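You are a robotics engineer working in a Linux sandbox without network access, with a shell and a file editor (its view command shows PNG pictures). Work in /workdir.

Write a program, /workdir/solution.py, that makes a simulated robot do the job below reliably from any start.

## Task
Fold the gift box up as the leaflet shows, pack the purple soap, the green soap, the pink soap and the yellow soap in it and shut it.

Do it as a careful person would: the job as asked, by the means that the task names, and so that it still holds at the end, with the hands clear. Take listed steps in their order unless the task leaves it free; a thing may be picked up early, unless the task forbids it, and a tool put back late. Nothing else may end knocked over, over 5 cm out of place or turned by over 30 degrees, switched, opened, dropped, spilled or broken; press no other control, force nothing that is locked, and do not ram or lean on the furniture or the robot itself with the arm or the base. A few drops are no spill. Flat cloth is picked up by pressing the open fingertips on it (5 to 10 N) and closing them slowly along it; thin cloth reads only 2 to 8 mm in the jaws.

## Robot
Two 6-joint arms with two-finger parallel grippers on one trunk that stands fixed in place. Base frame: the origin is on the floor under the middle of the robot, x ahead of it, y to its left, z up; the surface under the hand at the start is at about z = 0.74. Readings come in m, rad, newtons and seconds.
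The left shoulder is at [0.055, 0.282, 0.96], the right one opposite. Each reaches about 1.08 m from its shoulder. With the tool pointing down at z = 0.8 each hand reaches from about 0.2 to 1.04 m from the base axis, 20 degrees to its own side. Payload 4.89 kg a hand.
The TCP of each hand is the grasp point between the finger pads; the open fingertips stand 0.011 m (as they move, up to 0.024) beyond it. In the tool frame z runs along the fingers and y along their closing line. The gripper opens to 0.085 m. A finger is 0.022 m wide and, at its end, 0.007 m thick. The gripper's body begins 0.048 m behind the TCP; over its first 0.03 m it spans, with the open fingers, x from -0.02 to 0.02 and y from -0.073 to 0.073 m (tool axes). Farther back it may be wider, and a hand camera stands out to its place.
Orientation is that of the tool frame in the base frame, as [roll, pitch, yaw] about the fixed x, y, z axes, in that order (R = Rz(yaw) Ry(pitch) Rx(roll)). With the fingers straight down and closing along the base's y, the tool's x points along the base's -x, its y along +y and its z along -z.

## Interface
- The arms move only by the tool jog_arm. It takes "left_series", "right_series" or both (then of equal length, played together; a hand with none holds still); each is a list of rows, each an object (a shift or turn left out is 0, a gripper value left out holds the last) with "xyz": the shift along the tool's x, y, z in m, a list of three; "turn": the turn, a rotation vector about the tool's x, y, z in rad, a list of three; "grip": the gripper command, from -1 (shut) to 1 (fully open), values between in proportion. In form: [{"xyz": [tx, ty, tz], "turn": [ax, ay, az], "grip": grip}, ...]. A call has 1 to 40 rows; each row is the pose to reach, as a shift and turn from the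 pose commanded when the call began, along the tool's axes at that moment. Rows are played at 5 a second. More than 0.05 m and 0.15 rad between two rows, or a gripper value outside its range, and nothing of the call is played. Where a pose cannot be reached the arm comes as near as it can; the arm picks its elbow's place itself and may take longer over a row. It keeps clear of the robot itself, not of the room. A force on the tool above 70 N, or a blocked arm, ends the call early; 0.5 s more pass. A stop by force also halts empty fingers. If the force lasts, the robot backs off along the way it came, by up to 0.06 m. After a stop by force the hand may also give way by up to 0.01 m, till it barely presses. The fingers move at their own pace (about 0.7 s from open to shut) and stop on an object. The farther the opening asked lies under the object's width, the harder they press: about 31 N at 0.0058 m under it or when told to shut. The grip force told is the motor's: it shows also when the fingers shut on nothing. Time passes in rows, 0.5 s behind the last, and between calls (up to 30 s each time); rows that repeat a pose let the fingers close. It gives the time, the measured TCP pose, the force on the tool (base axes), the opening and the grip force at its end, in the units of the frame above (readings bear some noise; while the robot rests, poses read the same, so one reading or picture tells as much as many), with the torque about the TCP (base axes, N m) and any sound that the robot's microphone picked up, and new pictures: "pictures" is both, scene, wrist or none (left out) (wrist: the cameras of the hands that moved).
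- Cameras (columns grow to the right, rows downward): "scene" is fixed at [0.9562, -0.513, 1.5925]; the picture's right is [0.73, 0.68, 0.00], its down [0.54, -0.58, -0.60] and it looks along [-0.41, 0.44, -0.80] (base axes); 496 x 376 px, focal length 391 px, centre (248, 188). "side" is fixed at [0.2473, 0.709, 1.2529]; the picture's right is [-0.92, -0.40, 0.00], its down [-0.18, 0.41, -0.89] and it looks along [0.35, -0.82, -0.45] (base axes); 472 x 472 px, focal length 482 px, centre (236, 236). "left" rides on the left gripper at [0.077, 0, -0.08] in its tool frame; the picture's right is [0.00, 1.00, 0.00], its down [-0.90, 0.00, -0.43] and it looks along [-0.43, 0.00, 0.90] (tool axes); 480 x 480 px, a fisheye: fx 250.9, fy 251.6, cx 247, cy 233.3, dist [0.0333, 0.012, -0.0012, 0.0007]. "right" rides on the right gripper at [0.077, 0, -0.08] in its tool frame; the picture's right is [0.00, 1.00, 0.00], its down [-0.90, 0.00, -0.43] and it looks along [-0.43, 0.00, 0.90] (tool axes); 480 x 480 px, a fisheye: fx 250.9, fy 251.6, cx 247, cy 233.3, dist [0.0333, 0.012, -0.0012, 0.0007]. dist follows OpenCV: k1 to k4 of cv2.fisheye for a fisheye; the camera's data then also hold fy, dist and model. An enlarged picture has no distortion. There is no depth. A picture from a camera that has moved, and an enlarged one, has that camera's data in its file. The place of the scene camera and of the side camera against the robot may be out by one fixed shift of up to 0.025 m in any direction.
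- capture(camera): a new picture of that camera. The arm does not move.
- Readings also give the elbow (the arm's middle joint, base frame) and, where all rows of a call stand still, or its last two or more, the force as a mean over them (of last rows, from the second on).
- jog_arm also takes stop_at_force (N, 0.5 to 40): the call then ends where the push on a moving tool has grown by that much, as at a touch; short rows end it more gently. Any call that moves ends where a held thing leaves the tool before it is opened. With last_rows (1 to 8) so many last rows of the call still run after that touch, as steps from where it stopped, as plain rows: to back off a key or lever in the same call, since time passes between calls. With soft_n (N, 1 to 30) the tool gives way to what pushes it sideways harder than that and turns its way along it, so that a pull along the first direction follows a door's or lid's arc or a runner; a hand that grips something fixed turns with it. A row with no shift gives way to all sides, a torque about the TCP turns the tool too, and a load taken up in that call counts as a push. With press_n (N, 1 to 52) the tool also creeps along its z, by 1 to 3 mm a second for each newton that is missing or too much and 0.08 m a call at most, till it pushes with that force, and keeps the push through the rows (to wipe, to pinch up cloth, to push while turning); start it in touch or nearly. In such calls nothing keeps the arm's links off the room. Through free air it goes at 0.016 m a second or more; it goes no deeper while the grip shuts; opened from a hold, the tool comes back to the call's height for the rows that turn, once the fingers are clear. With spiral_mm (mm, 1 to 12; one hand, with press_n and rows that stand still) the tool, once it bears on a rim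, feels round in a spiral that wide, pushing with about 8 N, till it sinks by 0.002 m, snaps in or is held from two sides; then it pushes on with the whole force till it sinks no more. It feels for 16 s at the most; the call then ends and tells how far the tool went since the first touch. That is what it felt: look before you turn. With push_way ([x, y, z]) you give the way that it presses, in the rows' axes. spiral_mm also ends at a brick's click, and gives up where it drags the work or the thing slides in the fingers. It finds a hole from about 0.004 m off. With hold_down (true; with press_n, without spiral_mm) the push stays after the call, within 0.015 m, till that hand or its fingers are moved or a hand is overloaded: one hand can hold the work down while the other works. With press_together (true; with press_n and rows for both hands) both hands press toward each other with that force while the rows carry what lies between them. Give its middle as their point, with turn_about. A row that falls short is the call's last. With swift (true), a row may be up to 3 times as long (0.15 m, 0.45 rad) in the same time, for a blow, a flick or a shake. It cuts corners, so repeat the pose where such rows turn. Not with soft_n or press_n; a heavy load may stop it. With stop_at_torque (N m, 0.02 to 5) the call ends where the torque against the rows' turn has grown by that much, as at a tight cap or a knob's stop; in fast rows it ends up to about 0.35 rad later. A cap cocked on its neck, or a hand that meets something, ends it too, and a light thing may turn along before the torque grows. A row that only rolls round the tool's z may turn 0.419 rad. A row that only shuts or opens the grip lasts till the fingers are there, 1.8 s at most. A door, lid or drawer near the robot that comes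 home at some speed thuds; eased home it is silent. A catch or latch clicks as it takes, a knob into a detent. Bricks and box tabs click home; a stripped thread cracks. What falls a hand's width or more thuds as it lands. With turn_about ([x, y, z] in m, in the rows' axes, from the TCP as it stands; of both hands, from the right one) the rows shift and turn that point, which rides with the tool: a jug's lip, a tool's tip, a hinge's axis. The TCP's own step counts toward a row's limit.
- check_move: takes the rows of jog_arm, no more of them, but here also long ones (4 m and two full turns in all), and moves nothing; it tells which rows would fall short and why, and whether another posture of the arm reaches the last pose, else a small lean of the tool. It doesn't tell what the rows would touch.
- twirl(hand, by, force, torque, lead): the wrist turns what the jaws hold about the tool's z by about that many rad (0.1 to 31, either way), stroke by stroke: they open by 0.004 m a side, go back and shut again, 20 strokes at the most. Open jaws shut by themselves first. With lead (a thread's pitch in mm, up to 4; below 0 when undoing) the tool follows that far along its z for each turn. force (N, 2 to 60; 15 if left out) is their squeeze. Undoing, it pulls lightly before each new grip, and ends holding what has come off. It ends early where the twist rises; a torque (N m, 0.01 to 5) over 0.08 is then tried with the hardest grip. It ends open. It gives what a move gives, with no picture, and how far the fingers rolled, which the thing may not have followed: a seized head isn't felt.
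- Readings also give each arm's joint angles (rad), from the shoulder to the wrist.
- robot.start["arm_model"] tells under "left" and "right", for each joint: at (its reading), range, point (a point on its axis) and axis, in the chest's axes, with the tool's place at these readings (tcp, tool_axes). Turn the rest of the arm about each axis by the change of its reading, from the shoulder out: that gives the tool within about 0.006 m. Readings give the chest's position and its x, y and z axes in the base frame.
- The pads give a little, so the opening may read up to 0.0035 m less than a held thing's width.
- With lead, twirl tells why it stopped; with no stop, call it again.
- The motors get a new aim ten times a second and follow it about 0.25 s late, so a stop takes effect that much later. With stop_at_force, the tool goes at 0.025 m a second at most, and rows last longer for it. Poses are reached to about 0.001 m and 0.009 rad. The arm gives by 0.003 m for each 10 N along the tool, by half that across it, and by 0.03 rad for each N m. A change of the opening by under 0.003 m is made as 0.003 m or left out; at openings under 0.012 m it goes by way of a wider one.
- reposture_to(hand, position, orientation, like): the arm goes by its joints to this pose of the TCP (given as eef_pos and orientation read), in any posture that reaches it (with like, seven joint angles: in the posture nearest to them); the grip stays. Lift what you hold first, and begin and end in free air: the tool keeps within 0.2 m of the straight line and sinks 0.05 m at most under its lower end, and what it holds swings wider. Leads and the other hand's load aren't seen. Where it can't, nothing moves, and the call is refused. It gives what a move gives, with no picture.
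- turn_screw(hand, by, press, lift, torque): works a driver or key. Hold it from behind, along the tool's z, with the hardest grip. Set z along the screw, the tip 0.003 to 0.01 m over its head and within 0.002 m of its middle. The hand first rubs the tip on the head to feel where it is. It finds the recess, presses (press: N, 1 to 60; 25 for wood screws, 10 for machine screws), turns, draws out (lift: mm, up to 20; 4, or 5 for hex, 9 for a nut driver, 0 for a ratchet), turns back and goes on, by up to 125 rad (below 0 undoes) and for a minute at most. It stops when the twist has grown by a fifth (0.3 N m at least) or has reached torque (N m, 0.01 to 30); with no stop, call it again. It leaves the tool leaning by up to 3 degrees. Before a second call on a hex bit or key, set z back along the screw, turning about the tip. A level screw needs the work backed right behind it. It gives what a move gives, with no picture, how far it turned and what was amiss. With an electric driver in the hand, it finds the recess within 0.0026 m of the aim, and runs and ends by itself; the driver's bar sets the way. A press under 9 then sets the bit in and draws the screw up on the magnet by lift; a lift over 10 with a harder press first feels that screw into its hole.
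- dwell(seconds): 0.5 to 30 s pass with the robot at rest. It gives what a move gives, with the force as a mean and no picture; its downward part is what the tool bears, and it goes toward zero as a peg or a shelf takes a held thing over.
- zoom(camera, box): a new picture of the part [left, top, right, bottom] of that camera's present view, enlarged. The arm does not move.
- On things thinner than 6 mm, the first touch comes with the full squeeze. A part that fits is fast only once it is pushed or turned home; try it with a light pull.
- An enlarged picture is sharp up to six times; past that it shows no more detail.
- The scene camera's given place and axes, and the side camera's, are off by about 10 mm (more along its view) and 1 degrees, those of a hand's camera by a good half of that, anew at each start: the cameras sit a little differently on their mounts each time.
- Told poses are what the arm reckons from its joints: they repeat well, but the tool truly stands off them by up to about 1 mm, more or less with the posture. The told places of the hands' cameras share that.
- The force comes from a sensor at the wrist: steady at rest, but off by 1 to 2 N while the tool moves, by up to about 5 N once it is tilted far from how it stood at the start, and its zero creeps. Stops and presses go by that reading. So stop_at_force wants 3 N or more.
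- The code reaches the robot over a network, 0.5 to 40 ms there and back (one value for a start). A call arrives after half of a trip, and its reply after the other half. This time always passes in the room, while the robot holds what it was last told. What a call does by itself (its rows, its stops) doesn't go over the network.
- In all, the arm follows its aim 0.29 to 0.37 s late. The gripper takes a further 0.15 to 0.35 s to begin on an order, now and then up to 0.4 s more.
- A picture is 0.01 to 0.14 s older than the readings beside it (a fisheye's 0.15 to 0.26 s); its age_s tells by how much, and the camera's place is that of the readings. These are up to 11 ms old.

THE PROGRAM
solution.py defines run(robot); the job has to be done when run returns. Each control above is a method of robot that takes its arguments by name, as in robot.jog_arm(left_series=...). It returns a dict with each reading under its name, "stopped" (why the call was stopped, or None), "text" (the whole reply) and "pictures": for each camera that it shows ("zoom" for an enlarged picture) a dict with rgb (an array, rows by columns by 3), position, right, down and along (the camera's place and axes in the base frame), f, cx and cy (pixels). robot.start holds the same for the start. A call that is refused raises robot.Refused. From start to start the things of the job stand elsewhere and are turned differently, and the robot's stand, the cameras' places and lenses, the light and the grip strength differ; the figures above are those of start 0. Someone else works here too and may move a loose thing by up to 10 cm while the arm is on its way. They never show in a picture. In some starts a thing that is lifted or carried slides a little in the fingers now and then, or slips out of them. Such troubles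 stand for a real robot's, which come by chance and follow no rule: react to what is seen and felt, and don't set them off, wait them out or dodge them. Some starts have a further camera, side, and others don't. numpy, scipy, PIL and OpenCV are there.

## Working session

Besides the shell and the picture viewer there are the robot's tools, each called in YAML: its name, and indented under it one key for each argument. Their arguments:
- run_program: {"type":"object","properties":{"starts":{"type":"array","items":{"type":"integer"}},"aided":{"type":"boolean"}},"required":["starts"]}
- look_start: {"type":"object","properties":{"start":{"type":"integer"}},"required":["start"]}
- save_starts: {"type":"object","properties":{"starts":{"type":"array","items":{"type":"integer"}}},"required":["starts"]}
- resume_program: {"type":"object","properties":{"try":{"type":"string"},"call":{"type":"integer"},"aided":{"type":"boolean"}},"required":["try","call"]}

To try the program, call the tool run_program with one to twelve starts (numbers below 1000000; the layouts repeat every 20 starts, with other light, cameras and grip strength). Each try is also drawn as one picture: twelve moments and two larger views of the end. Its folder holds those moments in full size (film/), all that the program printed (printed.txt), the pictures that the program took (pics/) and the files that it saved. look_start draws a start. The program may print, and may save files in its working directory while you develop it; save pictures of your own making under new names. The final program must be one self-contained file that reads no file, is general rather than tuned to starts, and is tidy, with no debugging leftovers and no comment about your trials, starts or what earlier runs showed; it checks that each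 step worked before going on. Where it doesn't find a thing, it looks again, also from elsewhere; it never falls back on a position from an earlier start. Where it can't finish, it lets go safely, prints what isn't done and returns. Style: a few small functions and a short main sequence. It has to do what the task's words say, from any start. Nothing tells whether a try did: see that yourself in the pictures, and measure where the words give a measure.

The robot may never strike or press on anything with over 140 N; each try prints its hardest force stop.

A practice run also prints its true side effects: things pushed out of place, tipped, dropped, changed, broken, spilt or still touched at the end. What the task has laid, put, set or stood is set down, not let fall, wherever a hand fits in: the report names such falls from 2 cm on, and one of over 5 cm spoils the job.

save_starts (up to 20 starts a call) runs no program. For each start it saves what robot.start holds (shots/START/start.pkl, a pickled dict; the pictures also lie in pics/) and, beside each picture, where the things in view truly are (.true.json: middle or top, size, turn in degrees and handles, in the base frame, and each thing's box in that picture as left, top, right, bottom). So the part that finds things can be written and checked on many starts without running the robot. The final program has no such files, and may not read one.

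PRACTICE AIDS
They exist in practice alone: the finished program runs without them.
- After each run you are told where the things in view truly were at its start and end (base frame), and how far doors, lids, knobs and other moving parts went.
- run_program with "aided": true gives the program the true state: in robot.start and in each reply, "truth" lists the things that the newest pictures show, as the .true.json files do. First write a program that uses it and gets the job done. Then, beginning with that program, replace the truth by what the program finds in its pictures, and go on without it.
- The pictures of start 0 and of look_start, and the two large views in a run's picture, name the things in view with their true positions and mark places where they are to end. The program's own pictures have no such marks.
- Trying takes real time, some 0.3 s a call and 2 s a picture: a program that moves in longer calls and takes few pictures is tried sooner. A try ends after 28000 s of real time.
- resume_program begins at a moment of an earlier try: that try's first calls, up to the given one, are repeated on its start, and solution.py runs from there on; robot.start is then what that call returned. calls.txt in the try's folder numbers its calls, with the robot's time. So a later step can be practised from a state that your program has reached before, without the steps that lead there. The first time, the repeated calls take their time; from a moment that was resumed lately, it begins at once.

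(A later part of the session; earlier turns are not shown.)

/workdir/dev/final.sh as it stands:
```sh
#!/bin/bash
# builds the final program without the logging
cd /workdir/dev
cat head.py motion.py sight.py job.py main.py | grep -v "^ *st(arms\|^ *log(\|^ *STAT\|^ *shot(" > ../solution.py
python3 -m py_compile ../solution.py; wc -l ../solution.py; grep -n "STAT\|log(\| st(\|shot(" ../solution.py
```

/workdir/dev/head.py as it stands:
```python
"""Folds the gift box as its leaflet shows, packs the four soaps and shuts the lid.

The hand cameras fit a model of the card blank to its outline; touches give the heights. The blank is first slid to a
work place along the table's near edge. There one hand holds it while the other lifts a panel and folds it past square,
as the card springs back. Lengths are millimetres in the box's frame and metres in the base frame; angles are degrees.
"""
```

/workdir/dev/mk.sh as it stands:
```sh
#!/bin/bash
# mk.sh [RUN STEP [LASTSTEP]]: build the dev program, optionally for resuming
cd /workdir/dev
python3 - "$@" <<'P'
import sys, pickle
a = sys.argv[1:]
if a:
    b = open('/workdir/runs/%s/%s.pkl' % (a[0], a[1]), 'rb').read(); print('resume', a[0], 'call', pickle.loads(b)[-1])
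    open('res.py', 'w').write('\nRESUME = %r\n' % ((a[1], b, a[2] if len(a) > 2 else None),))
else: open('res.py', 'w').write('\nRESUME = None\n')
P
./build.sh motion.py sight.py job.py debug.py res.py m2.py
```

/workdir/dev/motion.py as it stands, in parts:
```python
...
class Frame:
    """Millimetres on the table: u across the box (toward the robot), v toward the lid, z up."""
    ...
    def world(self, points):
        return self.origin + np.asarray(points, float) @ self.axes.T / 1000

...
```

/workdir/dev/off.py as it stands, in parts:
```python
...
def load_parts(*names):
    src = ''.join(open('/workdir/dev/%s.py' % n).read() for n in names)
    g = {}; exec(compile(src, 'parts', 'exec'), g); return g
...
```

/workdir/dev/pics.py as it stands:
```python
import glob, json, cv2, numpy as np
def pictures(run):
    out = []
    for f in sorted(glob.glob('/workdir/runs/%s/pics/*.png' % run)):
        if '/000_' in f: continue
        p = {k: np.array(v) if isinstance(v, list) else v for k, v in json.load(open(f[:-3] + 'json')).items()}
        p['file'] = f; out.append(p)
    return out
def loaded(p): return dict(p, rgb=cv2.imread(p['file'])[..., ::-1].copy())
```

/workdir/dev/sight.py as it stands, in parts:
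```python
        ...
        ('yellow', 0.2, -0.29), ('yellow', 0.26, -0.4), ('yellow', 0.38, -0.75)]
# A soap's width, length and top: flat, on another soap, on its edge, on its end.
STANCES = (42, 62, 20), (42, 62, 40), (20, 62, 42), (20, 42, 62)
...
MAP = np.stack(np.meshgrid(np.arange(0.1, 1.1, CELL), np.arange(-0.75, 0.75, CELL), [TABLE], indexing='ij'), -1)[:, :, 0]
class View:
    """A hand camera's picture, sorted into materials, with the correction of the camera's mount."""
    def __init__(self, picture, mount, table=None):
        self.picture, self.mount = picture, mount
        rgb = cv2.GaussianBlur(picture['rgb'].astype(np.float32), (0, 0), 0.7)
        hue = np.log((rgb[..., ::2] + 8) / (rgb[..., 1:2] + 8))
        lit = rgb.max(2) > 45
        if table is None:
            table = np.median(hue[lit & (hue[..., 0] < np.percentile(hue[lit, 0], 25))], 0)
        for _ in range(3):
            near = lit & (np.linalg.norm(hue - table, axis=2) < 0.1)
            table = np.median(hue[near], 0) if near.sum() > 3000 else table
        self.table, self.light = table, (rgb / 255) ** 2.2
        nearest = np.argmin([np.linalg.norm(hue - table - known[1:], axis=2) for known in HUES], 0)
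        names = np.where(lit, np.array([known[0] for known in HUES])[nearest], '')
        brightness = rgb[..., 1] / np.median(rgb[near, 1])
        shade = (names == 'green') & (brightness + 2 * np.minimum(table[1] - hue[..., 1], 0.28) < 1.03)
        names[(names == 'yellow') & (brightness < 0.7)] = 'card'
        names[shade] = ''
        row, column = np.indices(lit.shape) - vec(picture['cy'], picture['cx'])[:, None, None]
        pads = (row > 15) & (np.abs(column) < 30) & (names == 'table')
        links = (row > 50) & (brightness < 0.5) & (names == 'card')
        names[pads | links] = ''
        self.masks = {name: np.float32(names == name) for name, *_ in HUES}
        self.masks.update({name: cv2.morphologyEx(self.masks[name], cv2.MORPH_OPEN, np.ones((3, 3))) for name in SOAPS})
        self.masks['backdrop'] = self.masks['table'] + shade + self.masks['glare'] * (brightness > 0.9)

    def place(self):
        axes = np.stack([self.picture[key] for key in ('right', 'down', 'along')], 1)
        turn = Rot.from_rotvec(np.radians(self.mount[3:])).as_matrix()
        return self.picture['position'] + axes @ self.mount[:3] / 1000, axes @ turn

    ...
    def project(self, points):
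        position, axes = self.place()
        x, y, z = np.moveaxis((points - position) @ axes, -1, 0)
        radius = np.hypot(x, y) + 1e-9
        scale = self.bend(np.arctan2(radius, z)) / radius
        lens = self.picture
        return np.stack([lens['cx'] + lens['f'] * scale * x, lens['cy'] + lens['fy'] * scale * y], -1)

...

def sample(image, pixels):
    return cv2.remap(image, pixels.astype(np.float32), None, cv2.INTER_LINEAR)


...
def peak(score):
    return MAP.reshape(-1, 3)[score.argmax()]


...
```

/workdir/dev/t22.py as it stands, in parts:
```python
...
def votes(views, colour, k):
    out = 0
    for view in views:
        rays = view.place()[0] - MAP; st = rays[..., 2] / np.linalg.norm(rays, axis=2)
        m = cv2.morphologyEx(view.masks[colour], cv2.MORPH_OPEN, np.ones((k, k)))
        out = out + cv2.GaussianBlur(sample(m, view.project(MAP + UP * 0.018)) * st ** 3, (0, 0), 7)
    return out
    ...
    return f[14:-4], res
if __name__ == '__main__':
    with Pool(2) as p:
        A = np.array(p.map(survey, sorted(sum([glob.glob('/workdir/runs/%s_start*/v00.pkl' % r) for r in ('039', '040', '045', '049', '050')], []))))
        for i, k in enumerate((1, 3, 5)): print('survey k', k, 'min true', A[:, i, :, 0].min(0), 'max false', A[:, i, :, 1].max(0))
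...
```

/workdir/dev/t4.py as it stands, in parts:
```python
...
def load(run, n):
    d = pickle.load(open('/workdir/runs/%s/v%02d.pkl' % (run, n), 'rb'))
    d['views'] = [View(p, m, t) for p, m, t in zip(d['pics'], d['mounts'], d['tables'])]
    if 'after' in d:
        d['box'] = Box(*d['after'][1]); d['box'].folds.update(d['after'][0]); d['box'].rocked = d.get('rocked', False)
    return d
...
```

```bash
cd /workdir/dev && cat > t26.py <<'E'
# 317: colours of things
from t22 import *
from pics import *
P = [loaded(p) for p in pictures('053_start317')]; views = []
for i, p in enumerate(P): views.append(View(p, np.zeros(6), views[i % 2].table if i > 1 else None))
def at(v, pts):
    rgb = cv2.GaussianBlur(v.picture['rgb'].astype(np.float32), (0, 0), 0.7)
    c = np.median(sample(rgb, v.project(np.array(pts))[None])[0], 0)
    return '%s %s' % (c.round().astype(int), (np.log((c[::2] + 8) / (c[1] + 8)) - v.table).round(2))
soap = Frame(0.651, -0.331, -36)
for i, v in enumerate(views):
    if i % 2 == 0: continue
    print(i, 'pink', at(v, soap.world([(u, s * w, 20) for u in (-10, 0, 10) for s in (-1, 1) for w in (20, 24)])), 'label', at(v, soap.world([(u, s * 8, 20) for u in (-14, -7, 0, 7, 14) for s in (-1, 1)])),
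          'table', at(v, [(0.72 + a, -0.36 + b, 0.74) for a in (0, .01) for b in (0, .01)]), 'card', at(v, [(0.66 + a, -0.2 + b, 0.74) for a in (0, .01) for b in (0, .01)]))
for i, (x, y) in ((1, (30, 180)), (1, (95, 160)), (1, (100, 300)), (0, (410, 230)), (0, (380, 330))):
    v = views[i]; c = np.median(v.picture['rgb'][y - 4:y + 5, x - 4:x + 5].reshape(-1, 3), 0); print('leaflet', i, c, (np.log((c[::2] + 8) / (c[1] + 8)) - v.table).round(2))
E
python3 t26.py
```

```text
1 pink [255 248 238] [0.13 0.21] label [255 255 254] [0.1  0.24] table [203 219 172] [0.02 0.01] card [255 242 185] [ 0.15 -0.01]
3 pink [250 217 208] [0.25 0.2 ] label [251 226 211] [0.21 0.18] table [180 195 150] [ 0.03 -0.  ] card [244 221 172] [0.21 0.01]
5 pink [249 211 203] [0.26 0.22] label [252 240 218] [0.15 0.17] table [174 190 145] [0.02 0.01] card [233 209 158] [ 0.21 -0.01]
7 pink [254 242 230] [0.15 0.19] label [255 255 248] [0.1  0.22] table [203 220 176] [0.02 0.03] card [254 237 182] [ 0.17 -0.01]
9 pink [252 229 221] [0.2  0.21] label [252 236 224] [0.18 0.19] table [197 213 170] [0.04 0.03] card [254 232 181] [0.2  0.01]
11 pink [253 218 210] [0.25 0.21] label [255 245 225] [0.14 0.17] table [183 198 156] [0.03 0.02] card [235 212 160] [ 0.21 -0.02]
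13 pink [254 226 217] [0.21 0.21] label [255 253 235] [0.11 0.18] table [183 199 155] [0.02 0.01] card [244 220 167] [ 0.2  -0.01]
15 pink [237 205 196] [0.25 0.21] label [238 212 197] [0.22 0.17] table [170 185 143] [0.03 0.  ] card [230 208 162] [0.21 0.01]
17 pink [253 215 207] [0.26 0.22] label [255 245 223] [0.14 0.17] table [176 192 147] [0.02 0.  ] card [237 213 161] [ 0.21 -0.01]
19 pink [254 225 214] [0.22 0.2 ] label [255 252 231] [0.11 0.16] table [187 202 162] [0.03 0.03] card [242 219 167] [ 0.2  -0.01]
21 pink [251 227 217] [0.21 0.2 ] label [253 234 221] [0.19 0.19] table [194 210 168] [0.04 0.03] card [253 230 180] [0.2  0.01]
23 pink [251 216 208] [0.25 0.21] label [254 242 223] [0.15 0.17] table [181 196 155] [0.03 0.03] card [234 209 159] [ 0.21 -0.02]
leaflet 1 [202. 160. 101.] [ 0.32 -0.18]
leaflet 1 [255. 255. 255.] [0.1  0.25]
leaflet 1 [177. 138.  85.] [ 0.34 -0.2 ]
leaflet 0 [249. 242. 230.] [0.18 0.21]
leaflet 0 [237. 228. 214.] [0.19 0.19]
```

```bash
cd /workdir/dev && cp sight.py sight_053.py && cp job.py job_053.py && cat > t27.py <<'E'
# bleached pink: votes in all surveys
from t22 import *
from pics import *
def bleached(v, r=0.06, area=9000, bright=225):
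    rgb = cv2.GaussianBlur(v.picture['rgb'].astype(np.float32), (0, 0), 0.7); hue = np.log((rgb[..., ::2] + 8) / (rgb[..., 1:2] + 8)) - v.table
    pale = np.uint8(v.masks['white'] + v.masks['glare'] + v.masks['pink'] > 0)
    _, patches, stats, _ = cv2.connectedComponentsWithStats(pale)
    m = (pale > 0) & (stats[patches, 4] < area) & (np.linalg.norm(hue - (0.25, 0.21), axis=2) < r) & (rgb[..., 0] > bright)
    return np.float32(m)
def load_survey(f):
    P = pickle.load(open(f, 'rb'))['pics'][:6] if f.endswith('pkl') else [loaded(p) for p in pictures(f)[:6]]
    views = []
    for i, p in enumerate(P): views.append(View(p, np.zeros(6), views[i % 2].table if i > 1 else None))
    return views
def one(f):
    views = load_survey(f); out = []
    v0 = votes(views, 'pink', 1); p = peak(v0); far = np.linalg.norm(MAP - p, axis=2) > 0.1
    out.append((v0.max(), v0[far].max()))
    for args in ((0.06, 9000, 225), (0.06, 9000, 0), (0.08, 9000, 225), (0.06, 1e9, 225)):
        for v in views: v.masks['b'] = bleached(v, *args)
        b = votes(views, 'b', 3); out.append((b[~far].max(), b[far].max()))
    return out
FS = sorted(sum([glob.glob('/workdir/runs/%s_start*/v00.pkl' % r) for r in ('039', '040', '045', '049', '050')], [])) + sorted(d.split('/')[-1] for d in glob.glob('/workdir/runs/05[23]_start*'))
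if __name__ == '__main__':
    with Pool(2) as p: A = np.array(p.map(one, FS))
    nm = [f.replace('/workdir/runs/', '').replace('/v00.pkl', '').replace('_start', ':') for f in FS]
    print('lowest pink', [(nm[i], A[i, :, 0].round(3).tolist()) for i in np.argsort(A[:, 0, 0])[:5]])
    for k in range(5): print(k, 'false', [(nm[i], round(A[i, k, 1], 3)) for i in np.argsort(-A[:, k, 1])[:6]])
E
time python3 t27.py | sed 's/np.float[0-9]*//g'
```

```text
lowest pink [('053:317', [0.007, 0.333, 0.35, 0.38, 0.333]), ('052:306', [0.149, 0.0, 0.028, 0.003, 0.0]), ('053:4026', [0.151, 0.05, 0.055, 0.112, 0.05]), ('045:126', [0.156, 0.007, 0.008, 0.099, 0.007]), ('049:152', [0.207, 0.0, 0.004, 0.0, 0.0])]
0 false [('049:145', (0.033)), ('050:168', (0.029)), ('045:115', (0.026)), ('045:124', (0.024)), ('040:19', (0.023)), ('049:150', (0.022))]
1 false [('049:143', (0.302)), ('040:14', (0.171)), ('039:6', (0.165)), ('050:168', (0.095)), ('053:317', (0.067)), ('052:304', (0.005))]
2 false [('049:145', (0.357)), ('049:143', (0.339)), ('052:305', (0.306)), ('050:168', (0.291)), ('049:141', (0.278)), ('052:311', (0.265))]
3 false [('039:6', (0.342)), ('050:179', (0.315)), ('049:143', (0.314)), ('045:113', (0.314)), ('040:14', (0.295)), ('053:4035', (0.236))]
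4 false [('040:12', (0.53)), ('040:11', (0.423)), ('049:143', (0.31)), ('052:301', (0.217)), ('040:14', (0.171)), ('039:6', (0.165))]
real	0m45.722s
user	1m21.003s
sys	0m2.274s
```

```bash
cd /workdir/dev && cat > t28.py <<'E'
from t27 import *
ims = []
for f in ('/workdir/runs/049_start143/v00.pkl', '/workdir/runs/040_start14/v00.pkl', '/workdir/runs/039_start6/v00.pkl', '/workdir/runs/050_start168/v00.pkl', '053_start317', '052_start306'):
    views = load_survey(f)
    for v in views: v.masks['b'] = bleached(v)
    p = peak(votes(views, 'pink', 1)); far = np.linalg.norm(MAP - p, axis=2) > 0.1
    v = max(views, key=lambda v: votes([v], 'b', 3)[far].max()) if '306' not in f else max(views, key=lambda v: votes([v], 'pink', 3).max())
    im = v.picture['rgb'][..., ::-1].copy(); im[v.masks['b'] > 0] = (0, 0, 255); im[v.masks['pink'] > 0] = (255, 0, 255); ims.append(im[:340])
cv2.imwrite('t.png', np.vstack([np.hstack(ims[:3]), np.hstack(ims[3:])]))
E
python3 t28.py
```

```text
(no output)
```

View /workdir/dev/t.png

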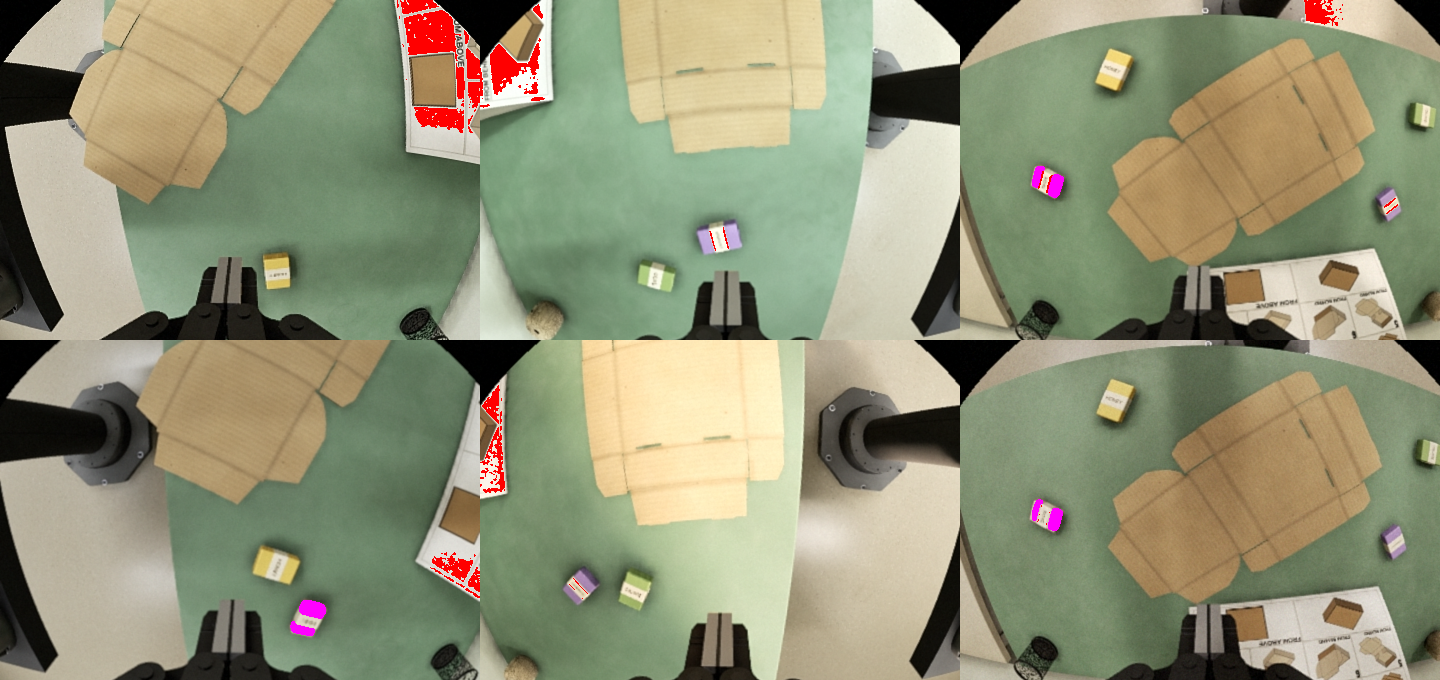

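```bash
cd /workdir/dev && python3 - <<'E'
s = open('sight.py').read()
s = s.replace("""        names[shade] = ''
""", """        names[shade] = ''
        bleached = (np.linalg.norm(hue - table - BLEACHED_PINK, axis=2) < 0.06) & (rgb[..., 0] > 210)
        names[bleached & enclosed(np.isin(names, ('white', 'glare', 'pink')) | ~lit)] = 'pink'
""")
s = s.replace("""# A soap's width""", """# In very bright light pink is as pale as the leaflet or the floor, but unlike them it is a small, enclosed patch.
BLEACHED_PINK = 0.25, 0.21
# A soap's width""")
s = s.replace("""def sample(image, pixels):""", """def enclosed(mask):
    \"\"\"The patches of a mask that do not reach the picture's rim.\"\"\"
    patches = cv2.connectedComponents(np.pad(np.uint8(mask), 1, constant_values=1))[1]
    return mask & (patches != patches[0, 0])[1:-1, 1:-1]


def sample(image, pixels):""")
open('sight.py', 'w').write(s)
E
cat > t29.py <<'E'
# old against new pink, all pictures of the unaided runs
import sys, glob, pickle, numpy as np, cv2
from multiprocessing import Pool
from off import load_parts
from pics import *
O, N = load_parts('motion', 'sight_053'), load_parts('motion', 'sight')
MAP = N['MAP']
def vote(view, mask):
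    rays = view.place()[0] - MAP; st = rays[..., 2] / np.linalg.norm(rays, axis=2)
    return cv2.GaussianBlur(N['sample'](mask, view.project(MAP + N['UP'] * 0.018)) * st ** 3, (0, 0), 7)
def one(run):
    out, tables = [], {}
    for p in pictures(run):
        hand = p['file'].split('_')[-1]; p = loaded(p)
        o = O['View'](p, np.zeros(6), tables.get(hand)); n = N['View'](p, np.zeros(6), tables.get(hand)); tables.setdefault(hand, o.table)
        add = n.masks['pink'] * (o.masks['pink'] == 0)
        if add.sum() < 15: continue
        a, b = vote(o, o.masks['pink']), vote(n, n.masks['pink'])
        d = (b - a) * (a < 0.01)
        out.append((p['file'][14:], int(add.sum()), round(float(a.max()), 3), round(float(b.max()), 3), round(float(d.max()), 3)))
    return out
if __name__ == '__main__':
    with Pool(2) as p: R = sum(p.map(one, sorted(d.split('/')[-1] for d in glob.glob('/workdir/runs/05[23]_start*')), 1), [])
    pickle.dump(R, open('t29.pkl', 'wb')); print(len(R))
    for r in sorted([r for r in R if '317' not in r[0][:13]], key=lambda r: -r[4])[:14]: print(r)
    for r in R:
        if 'start317' in r[0]: print(r)
E
time python3 t29.py
```

```text
189
('053_start318/pics/483_left.png', 2637, 0.04, 0.208, 0.166)
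('053_start318/pics/480_left.png', 1171, 0.005, 0.099, 0.094)
('053_start318/pics/474_right.png', 682, 0.151, 0.234, 0.053)
('053_start314/pics/472_left.png', 573, 0.033, 0.095, 0.033)
('052_start311/pics/462_left.png', 102, 0.0, 0.027, 0.027)
('052_start304/pics/024_right.png', 450, 0.026, 0.052, 0.021)
('053_start318/pics/492_left.png', 465, 0.056, 0.1, 0.02)
('052_start301/pics/500_left.png', 216, 0.414, 0.414, 0.019)
('052_start304/pics/016_right.png', 131, 0.066, 0.103, 0.019)
('053_start315/pics/011_left.png', 59, 0.064, 0.075, 0.016)
('052_start305/pics/010_right.png', 178, 0.102, 0.165, 0.015)
('052_start304/pics/012_right.png', 148, 0.077, 0.131, 0.014)
('052_start311/pics/514_left.png', 243, 0.104, 0.116, 0.011)
('052_start304/pics/007_right.png', 226, 0.147, 0.215, 0.01)
('053_start317/pics/009_left.png', 223, 0.007, 0.069, 0.064)
('053_start317/pics/010_right.png', 429, 0.0, 0.153, 0.153)
('053_start317/pics/026_right.png', 28, 0.0, 0.013, 0.013)
('053_start317/pics/031_right.png', 259, 0.0, 0.099, 0.099)
('053_start317/pics/035_right.png', 701, 0.0, 0.179, 0.179)
('053_start317/pics/046_right.png', 589, 0.0, 0.174, 0.174)
('053_start317/pics/050_left.png', 45, 0.0, 0.017, 0.017)
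('053_start317/pics/051_right.png', 477, 0.0, 0.176, 0.176)
('053_start317/pics/056_right.png', 598, 0.0, 0.157, 0.157)
('053_start317/pics/067_right.png', 568, 0.003, 0.18, 0.178)
('053_start317/pics/072_right.png', 365, 0.0, 0.131, 0.131)
('053_start317/pics/076_right.png', 717, 0.0, 0.187, 0.187)
real	3m12.428s
user	6m8.299s
sys	0m10.707s
```

```bash
cd /workdir/dev && cat > t30.py <<'E'
from t29 import *
ims = []
for a in sys.argv[1:]:
    run, name = a.split(':'); P = [p for p in pictures(run) if p['file'].endswith(name.split('_')[1] + '.png')]
    t = O['View'](loaded(P[0]), np.zeros(6)).table; p = loaded([p for p in P if name in p['file']][0])
    o, n = O['View'](p, np.zeros(6), t), N['View'](p, np.zeros(6), t)
    im = p['rgb'][..., ::-1].copy(); m = im.copy(); m[n.masks['pink'] > 0] = (0, 0, 255); m[o.masks['pink'] > 0] = (255, 0, 255); ims.append(np.vstack([im[30:340, 70:410], m[30:340, 70:410]]))
cv2.imwrite('t.png', np.hstack(ims))
E
python3 t30.py 053_start318:483_left 053_start318:480_left 053_start318:474_right 053_start314:472_left 052_start311:462_left
```

```text
(no output)
```

View /workdir/dev/t.png

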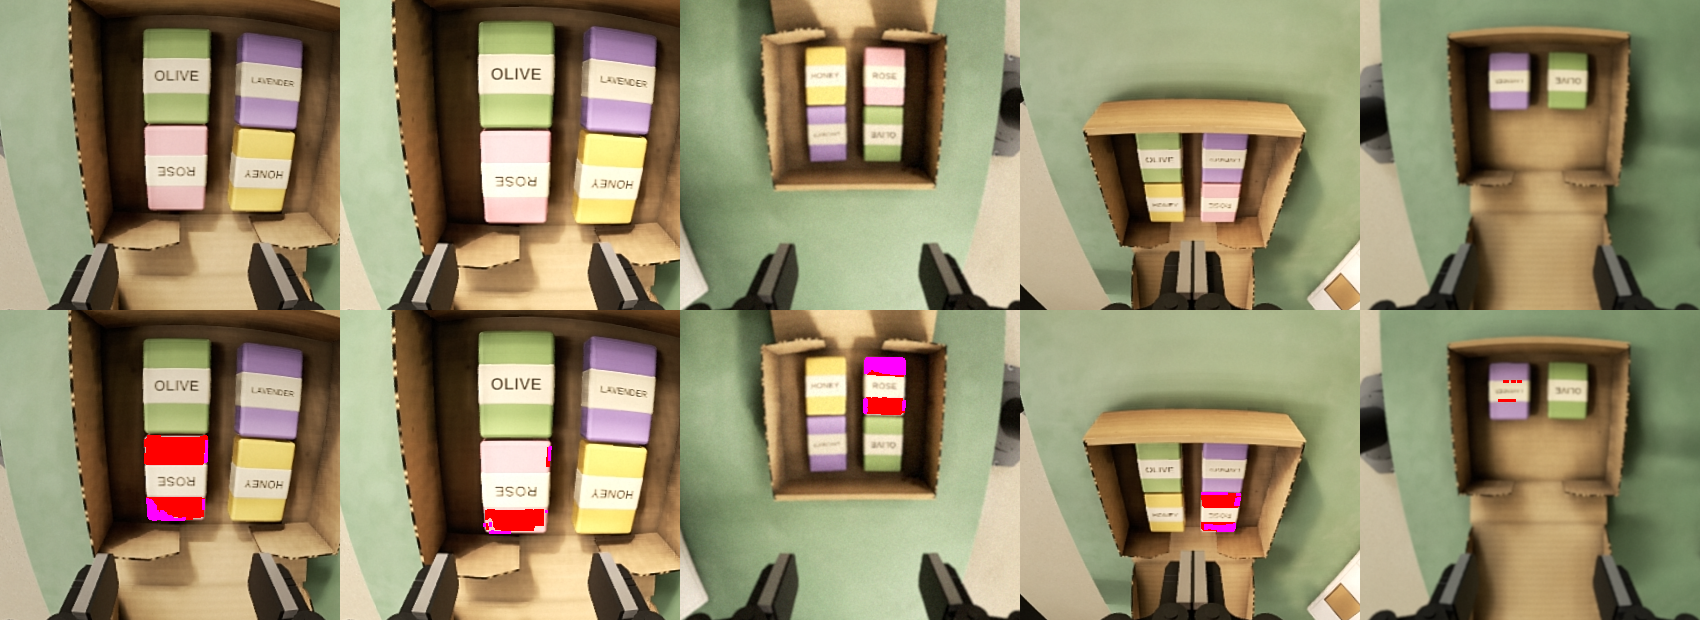

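```bash
cd /workdir/dev && python3 - <<'E'
s = open('sight.py').read()
s = s.replace("""        self.masks['backdrop'] =""", """        self.masks['pink'] *= 1 - cv2.dilate(self.masks['purple'], np.ones((9, 9)))  # blurred purple looks pink
        self.masks['backdrop'] =""")
open('sight.py', 'w').write(s)
E
cat > t31.py <<'E'
# old against new fit of the pink soap in the packing pictures of the unaided runs
from t29 import *
def one(run):
    out, tables = [], {}
    P = pictures(run)
    for p in P: tables.setdefault(p['file'].split('_')[-1], None)
    for h in tables: tables[h] = O['View'](loaded([p for p in P if p['file'].endswith(h)][0]), np.zeros(6)).table
    for p in P[6:24] + P[-42:]:
        t = tables[p['file'].split('_')[-1]]; p = loaded(p)
        o = O['View'](p, np.zeros(6), t); n = N['View'](p, np.zeros(6), t)
        if np.abs(n.masks['pink'] - o.masks['pink']).sum() < 10: continue
        sa, sb = O['spot_soap']([o], 'pink'), N['spot_soap']([n], 'pink')
        a, b = O['fit_soap'](o, 'pink'), N['fit_soap'](n, 'pink')
        out.append((p['file'][14:], sa, sb, a, b))
    return out
if __name__ == '__main__':
    with Pool(2) as p: R = sum(p.map(one, sorted(d.split('/')[-1] for d in glob.glob('/workdir/runs/05[23]_start*') if '317' not in d), 1), [])
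    pickle.dump(R, open('t31.pkl', 'wb')); print(len(R))
    from collections import Counter
    k = lambda s, f: 'none' if s is None else 'spot' if f is None else 'top%d' % f[2][2]
    print(Counter((k(r[1], r[3]), k(r[2], r[4])) for r in R))
    for r in R:
        a, b = k(r[1], r[3]), k(r[2], r[4])
        if a != b and (a, b) != ('spot', 'none'): print(r[0], a, b)
    d = [np.linalg.norm(r[3][0] - r[4][0]) * 1000 for r in R if r[3] and r[4]]; print(np.percentile(d, [50, 90, 99, 100]))
E
time python3 t31.py
```

```text
176
Counter({('top20', 'top20'): 138, ('none', 'none'): 16, ('spot', 'spot'): 6, ('top40', 'top40'): 4, ('spot', 'top20'): 4, ('spot', 'top62'): 2, ('top20', 'top62'): 2, ('top40', 'top20'): 2, ('top62', 'top20'): 1, ('none', 'spot'): 1})
052_start304/pics/024_right.png spot top62
052_start304/pics/521_left.png spot top20
052_start307/pics/341_left.png top20 top62
052_start307/pics/403_left.png top20 top62
052_start310/pics/024_right.png spot top62
053_start312/pics/448_right.png top40 top20
053_start312/pics/471_right.png top40 top20
053_start314/pics/472_left.png spot top20
053_start318/pics/474_right.png top62 top20
053_start318/pics/480_left.png none spot
053_start318/pics/483_left.png spot top20
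053_start318/pics/492_left.png spot top20
[ 0.24933526  2.52813238 49.48469019 77.82112077]
real	3m36.760s
user	6m56.494s
sys	0m10.226s
```

```bash
cd /workdir/dev && python3 t30.py 052_start304:024_right 052_start307:341_left 052_start307:403_left 052_start310:024_right 053_start312:448_right
```

```text
(no output)
```

View /workdir/dev/t.png

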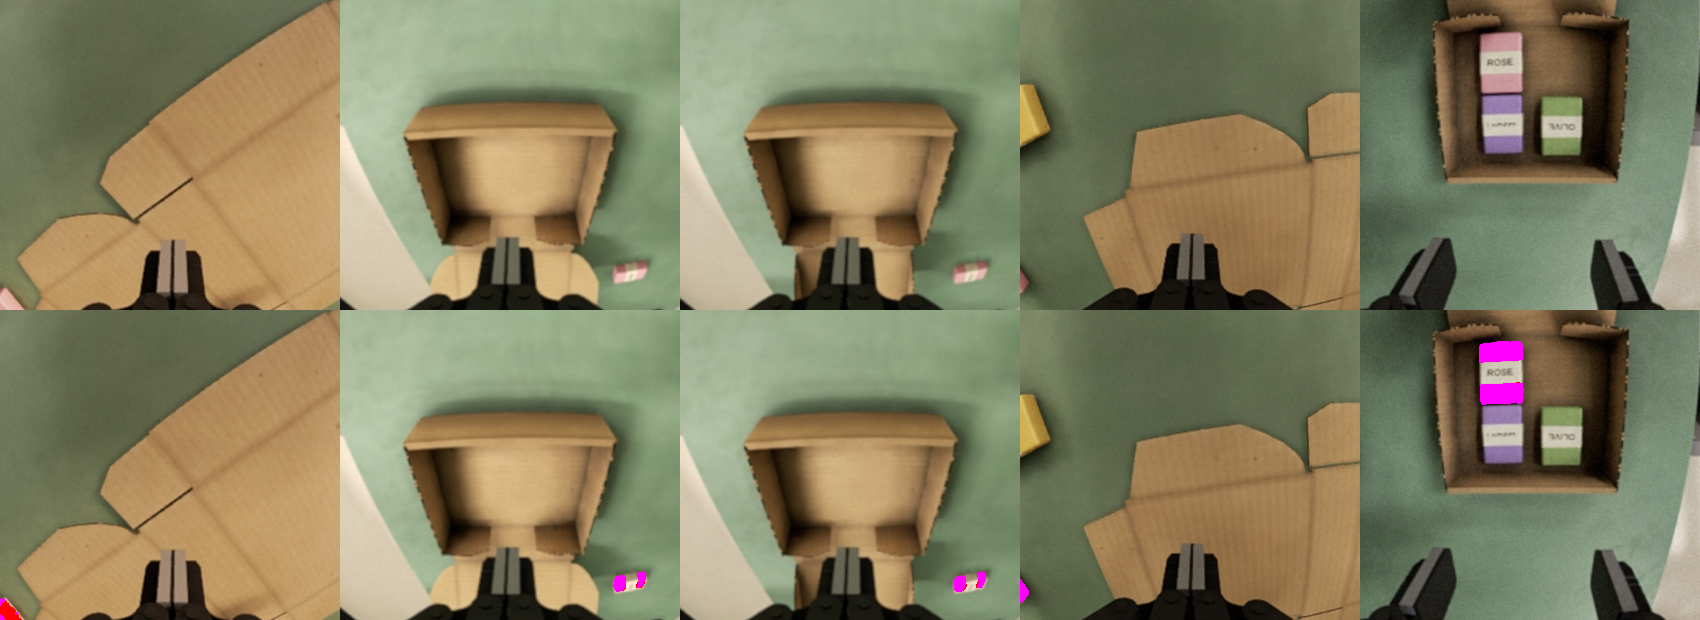

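```bash
cd /workdir && dev/mk.sh && wc -l solution.py && awk '{print $4}' runs/053_start312/calls.txt | cut -c1 | tr -d '\n' | fold -w 150; echo; echo; awk '{print $4}' runs/053_start313/calls.txt | cut -c1 | tr -d '\n' | fold -w 150
```

```text
1248 solution.py
jjdccjdccjdccjjjdccjdccjjdcjjjjjjjjjjdcjdccjjjjjjdccjjjjjjdccjjjjjdcjjjjjjjdcjjdjjjdcjjjjjjjdcjjdjjjdcjjjjjjdcjjdjjjjjjjjjdcjjdjjjjjjjjjdcjjdjjjjjjjjj
dcjjdjjjjjjdcjjjjjdcjjjjjjjdcjjdjjjdcjjjjjjdcjjjjjjjjjjjjjjjjjjjjjjjjjjjjjdcjjjjjdcjjjjjjjdcjjdjjjdcjjjdjjjjjdcjjjjjdcjjjjjjjdcjjdjjjdcjjjjjjjdcjjdjjj
dcjjdjjjdcjjjjjjjdcjjjjdcjjjdcjdcjjjjjjjdcjjjjjjjdcjjjdcjjjjjjdcjjjjjjjdcjjjjdcjdcjjjjjjdcjjjjjjjdcjjjdcjjjjjjdcjjjjjjjdcjjjdcjjjjjjjjjjjdjjjdjdcjjjj

jjdccjdccjdccjjjdccjdccjjdcjjjjjjjjjjdcjdccjjjjjjdccjjjjjjdccjjjjjjdccjjjjjjdccjjjjjdcjjjjjjjdcjjdjjjdcjjjjjjjjdcjjdjjjdcjjjjjjdcjjdjjjjjjjjjdcjjdjjjj
jjjjjdcjjdjjjjjjjjjdcjjdjjjjjjdcjjjjjdcjjjjjjjjdcjjdjjjdcjjjjjjdcjjjjjjjjjjjjjjjjjjjjjjjjjjjjjdcjjjjjdcjjjjjjjjdcjjdjjjdcjjjdjjjjjdcjjjjjdcjjjjjjjdcjj
djjjdcjjjjjjjdcjjdjjjdcjjdjjdcjjjjjjjdcjjjjdcjjjjdcjjjjjjdcjjjjjjjdcjjjdcjjjjdcjjdcjjjdcjjjjjjdcjjjjjjjdcjjjjdcjjjjjjdcjjjjjjjdcjjjdcjjjjjjdcjjjjjjjdc
jjdcjjjjjjjjjjjdjjjdjdcjjjj
```

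run_program:
  starts: [317,312]
  aided: true

```text
start 317: the program ran to its end; ended at 873 s after 468 calls; force stops 0; side effects: none; picture: runs/055_start317/film.png
truly, at the start (base frame, m): gift box middle [0.682, 0.038, 0.741], turned -176.0 degrees; soap middle [0.871, 0.331, 0.75], turned 37.0 degrees; gift box inside top [0.683, 0.037, 0.742], turned -176.0 degrees; soap middle [0.766, 0.335, 0.75], turned 63.0 degrees; soap middle [0.651, -0.331, 0.75], turned -36.0 degrees; soap middle [0.835, -0.405, 0.75], turned 117.0 degrees; gift box lid flap middle [0.705, -0.266, 0.741], turned to 0.0 degrees (shut 90.0, open 0.0); gift box right lid wing middle [0.596, -0.18, 0.741], turned to 0.0 degrees (shut 90.0, open 0.0); gift box lid middle [0.698, -0.169, 0.741], turned to 0.0 degrees (shut 90.0, open 0.0); gift box right back ear middle [0.579, -0.075, 0.741], turned to 0.0 degrees (shut 90.0, open 0.0); gift box right front ear middle [0.563, 0.136, 0.741], turned to -0.0 degrees (shut 90.0, open 0.0); gift box left lid wing middle [0.801, -0.165, 0.741], turned to 0.0 degrees (shut 90.0, open 0.0); gift box back wall middle [0.69, -0.067, 0.741], turned to -0.0 degrees (shut 90.0, open 0.0); gift box inner wall middle [0.67, 0.2, 0.741], turned to -0.0 degrees (shut 90.0, open 0.0); gift box wall top middle [0.673, 0.172, 0.741], turned to -0.0 degrees (shut 90.0, open 0.0); gift box front wall middle [0.675, 0.144, 0.741], turned to -0.0 degrees (shut 90.0, open 0.0)
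truly, at the end (base frame, m): gift box middle [0.691, 0.028, 0.741], turned -177.0 degrees; soap middle [0.719, 0.059, 0.752], turned -87.0 degrees; gift box inside top [0.691, 0.027, 0.742], turned -177.0 degrees; soap middle [0.656, 0.057, 0.752], turned -87.0 degrees; soap middle [0.66, -0.008, 0.752], turned 93.0 degrees; soap middle [0.723, -0.006, 0.752], turned -87.0 degrees; gift box back wall middle [0.695, -0.053, 0.767], turned to 87.7 degrees (shut 90.0, open 0.0); gift box lid middle [0.691, 0.022, 0.793], turned to 91.9 degrees (shut 90.0, open 0.0); gift box right back ear middle [0.637, -0.053, 0.767], turned to 89.5 degrees (shut 90.0, open 0.0); gift box left back ear middle [0.754, -0.046, 0.767], turned to 89.5 degrees (shut 90.0, open 0.0); gift box right lid wing middle [0.609, 0.022, 0.773], turned to 92.0 degrees (shut 90.0, open 0.0); gift box left lid wing middle [0.772, 0.031, 0.773], turned to 93.2 degrees (shut 90.0, open 0.0); gift box right side middle [0.605, 0.023, 0.767], turned to 89.2 degrees (shut 90.0, open 0.0); gift box left side middle [0.777, 0.033, 0.767], turned to 89.2 degrees (shut 90.0, open 0.0); gift box wall top middle [0.687, 0.105, 0.793], turned to 88.2 degrees (shut 90.0, open 0.0); gift box front wall middle [0.687, 0.108, 0.767], turned to 89.5 degrees (shut 90.0, open 0.0)
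truly, parts that move: gift box lid flap turns from 90 (shut) to 0 (open) degrees: 0 at the start, 0 to 104.4 on the way, 87.9 at the end; gift box right lid wing turns from 90 (shut) to 0 (open) degrees: 0 at the start, 0 to 156.1 on the way, 92 at the end; gift box lid turns from 90 (shut) to 0 (open) degrees: 0 at the start, 0 to 91.9 on the way, 91.9 at the end; gift box right back ear turns from 90 (shut) to 0 (open) degrees: 0 at the start, -4.4 to 152.5 on the way, 89.5 at the end; gift box right front ear turns from 90 (shut) to 0 (open) degrees: -0 at the start, -4.4 to 152.1 on the way, 89.6 at the end; gift box left lid wing turns from 90 (shut) to 0 (open) degrees: 0 at the start, 0 to 157 on the way, 93.2 at the end; gift box back wall turns from 90 (shut) to 0 (open) degrees: -0 at the start, -1.4 to 90.5 on the way, 87.7 at the end; gift box inner wall turns from 90 (shut) to 0 (open) degrees: -0 at the start, -0 to 137 on the way, 91 at the end

start 312: the program ran to its end; ended at 907 s after 478 calls; force stops 0; side effects: none; picture: runs/055_start312/film.png
truly, at the start (base frame, m): gift box middle [0.615, 0.032, 0.741], turned 166.0 degrees; soap middle [0.751, 0.37, 0.75], turned -112.0 degrees; gift box inside top [0.615, 0.031, 0.742], turned 166.0 degrees; soap middle [0.531, 0.218, 0.751], turned 79.0 degrees; soap middle [0.722, -0.523, 0.75], turned -36.0 degrees; soap middle [0.71, -0.399, 0.75], turned -105.0 degrees; gift box left lid wing middle [0.664, -0.198, 0.741], turned to 0.0 degrees (shut 90.0, open 0.0); gift box lid flap middle [0.542, -0.265, 0.741], turned to 0.0 degrees (shut 90.0, open 0.0); gift box right front ear middle [0.532, 0.162, 0.741], turned to -0.0 degrees (shut 90.0, open 0.0);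 gift box lid middle [0.565, -0.17, 0.741], turned to -0.0 degrees (shut 90.0, open 0.0); gift box front wall middle [0.64, 0.135, 0.741], turned to -0.0 degrees (shut 90.0, open 0.0); gift box right side middle [0.506, 0.059, 0.741], turned to -0.0 degrees (shut 90.0, open 0.0); gift box wall top middle [0.647, 0.162, 0.741], turned to 0.0 degrees (shut 90.0, open 0.0); gift box inner wall middle [0.654, 0.189, 0.741], turned to 0.0 degrees (shut 90.0, open 0.0); gift box left back ear middle [0.698, -0.097, 0.741], turned to 0.0 degrees (shut 90.0, open 0.0); gift box back wall middle [0.59, -0.071, 0.741], turned to -0.0 degrees (shut 90.0, open 0.0)
truly, at the end (base frame, m): gift box middle [0.641, 0.026, 0.741], turned -180.0 degrees; soap middle [0.672, 0.055, 0.752], turned 90.0 degrees; gift box inside top [0.641, 0.025, 0.742], turned -180.0 degrees; soap middle [0.609, 0.055, 0.752], turned -89.0 degrees; soap middle [0.673, -0.01, 0.752], turned 90.0 degrees; soap middle [0.611, -0.011, 0.752], turned -89.0 degrees; gift box back wall middle [0.642, -0.055, 0.767], turned to 87.7 degrees (shut 90.0, open 0.0); gift box lid middle [0.641, 0.02, 0.793], turned to 92.2 degrees (shut 90.0, open 0.0); gift box right back ear middle [0.583, -0.052, 0.767], turned to 89.5 degrees (shut 90.0, open 0.0); gift box left back ear middle [0.7, -0.051, 0.767], turned to 89.5 degrees (shut 90.0, open 0.0); gift box right lid wing middle [0.56, 0.023, 0.773], turned to 92.7 degrees (shut 90.0, open 0.0); gift box left lid wing middle [0.723, 0.024, 0.773], turned to 92.3 degrees (shut 90.0, open 0.0); gift box right side middle [0.555, 0.025, 0.767], turned to 89.2 degrees (shut 90.0, open 0.0); gift box left side middle [0.727, 0.026, 0.767], turned to 89.2 degrees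 (shut 90.0, open 0.0); gift box wall top middle [0.641, 0.103, 0.793], turned to 87.3 degrees (shut 90.0, open 0.0); gift box front wall middle [0.64, 0.106, 0.767], turned to 89.5 degrees (shut 90.0, open 0.0)
truly, parts that move: gift box left lid wing turns from 90 (shut) to 0 (open) degrees: 0 at the start, 0 to 155.5 on the way, 92.3 at the end; gift box lid flap turns from 90 (shut) to 0 (open) degrees: 0 at the start, -0.5 to 103.2 on the way, 87.6 at the end; gift box right front ear turns from 90 (shut) to 0 (open) degrees: -0 at the start, -8.2 to 151.6 on the way, 89.6 at the end; gift box lid turns from 90 (shut) to 0 (open) degrees: -0 at the start, -0 to 92.2 on the way, 92.2 at the end; gift box front wall turns from 90 (shut) to 0 (open) degrees: -0 at the start, -0 to 90.5 on the way, 89.5 at the end; gift box right side turns from 90 (shut) to 0 (open) degrees: -0 at the start, -0 to 141.7 on the way, 89.2 at the end; gift box wall top turns from 90 (shut) to 0 (open) degrees: 0 at the start, 0 to 88.8 on the way, 87.3 at the end; gift box inner wall turns from 90 (shut) to 0 (open) degrees: 0 at the start, 0 to 128.1 on the way, 91.9 at the end
```

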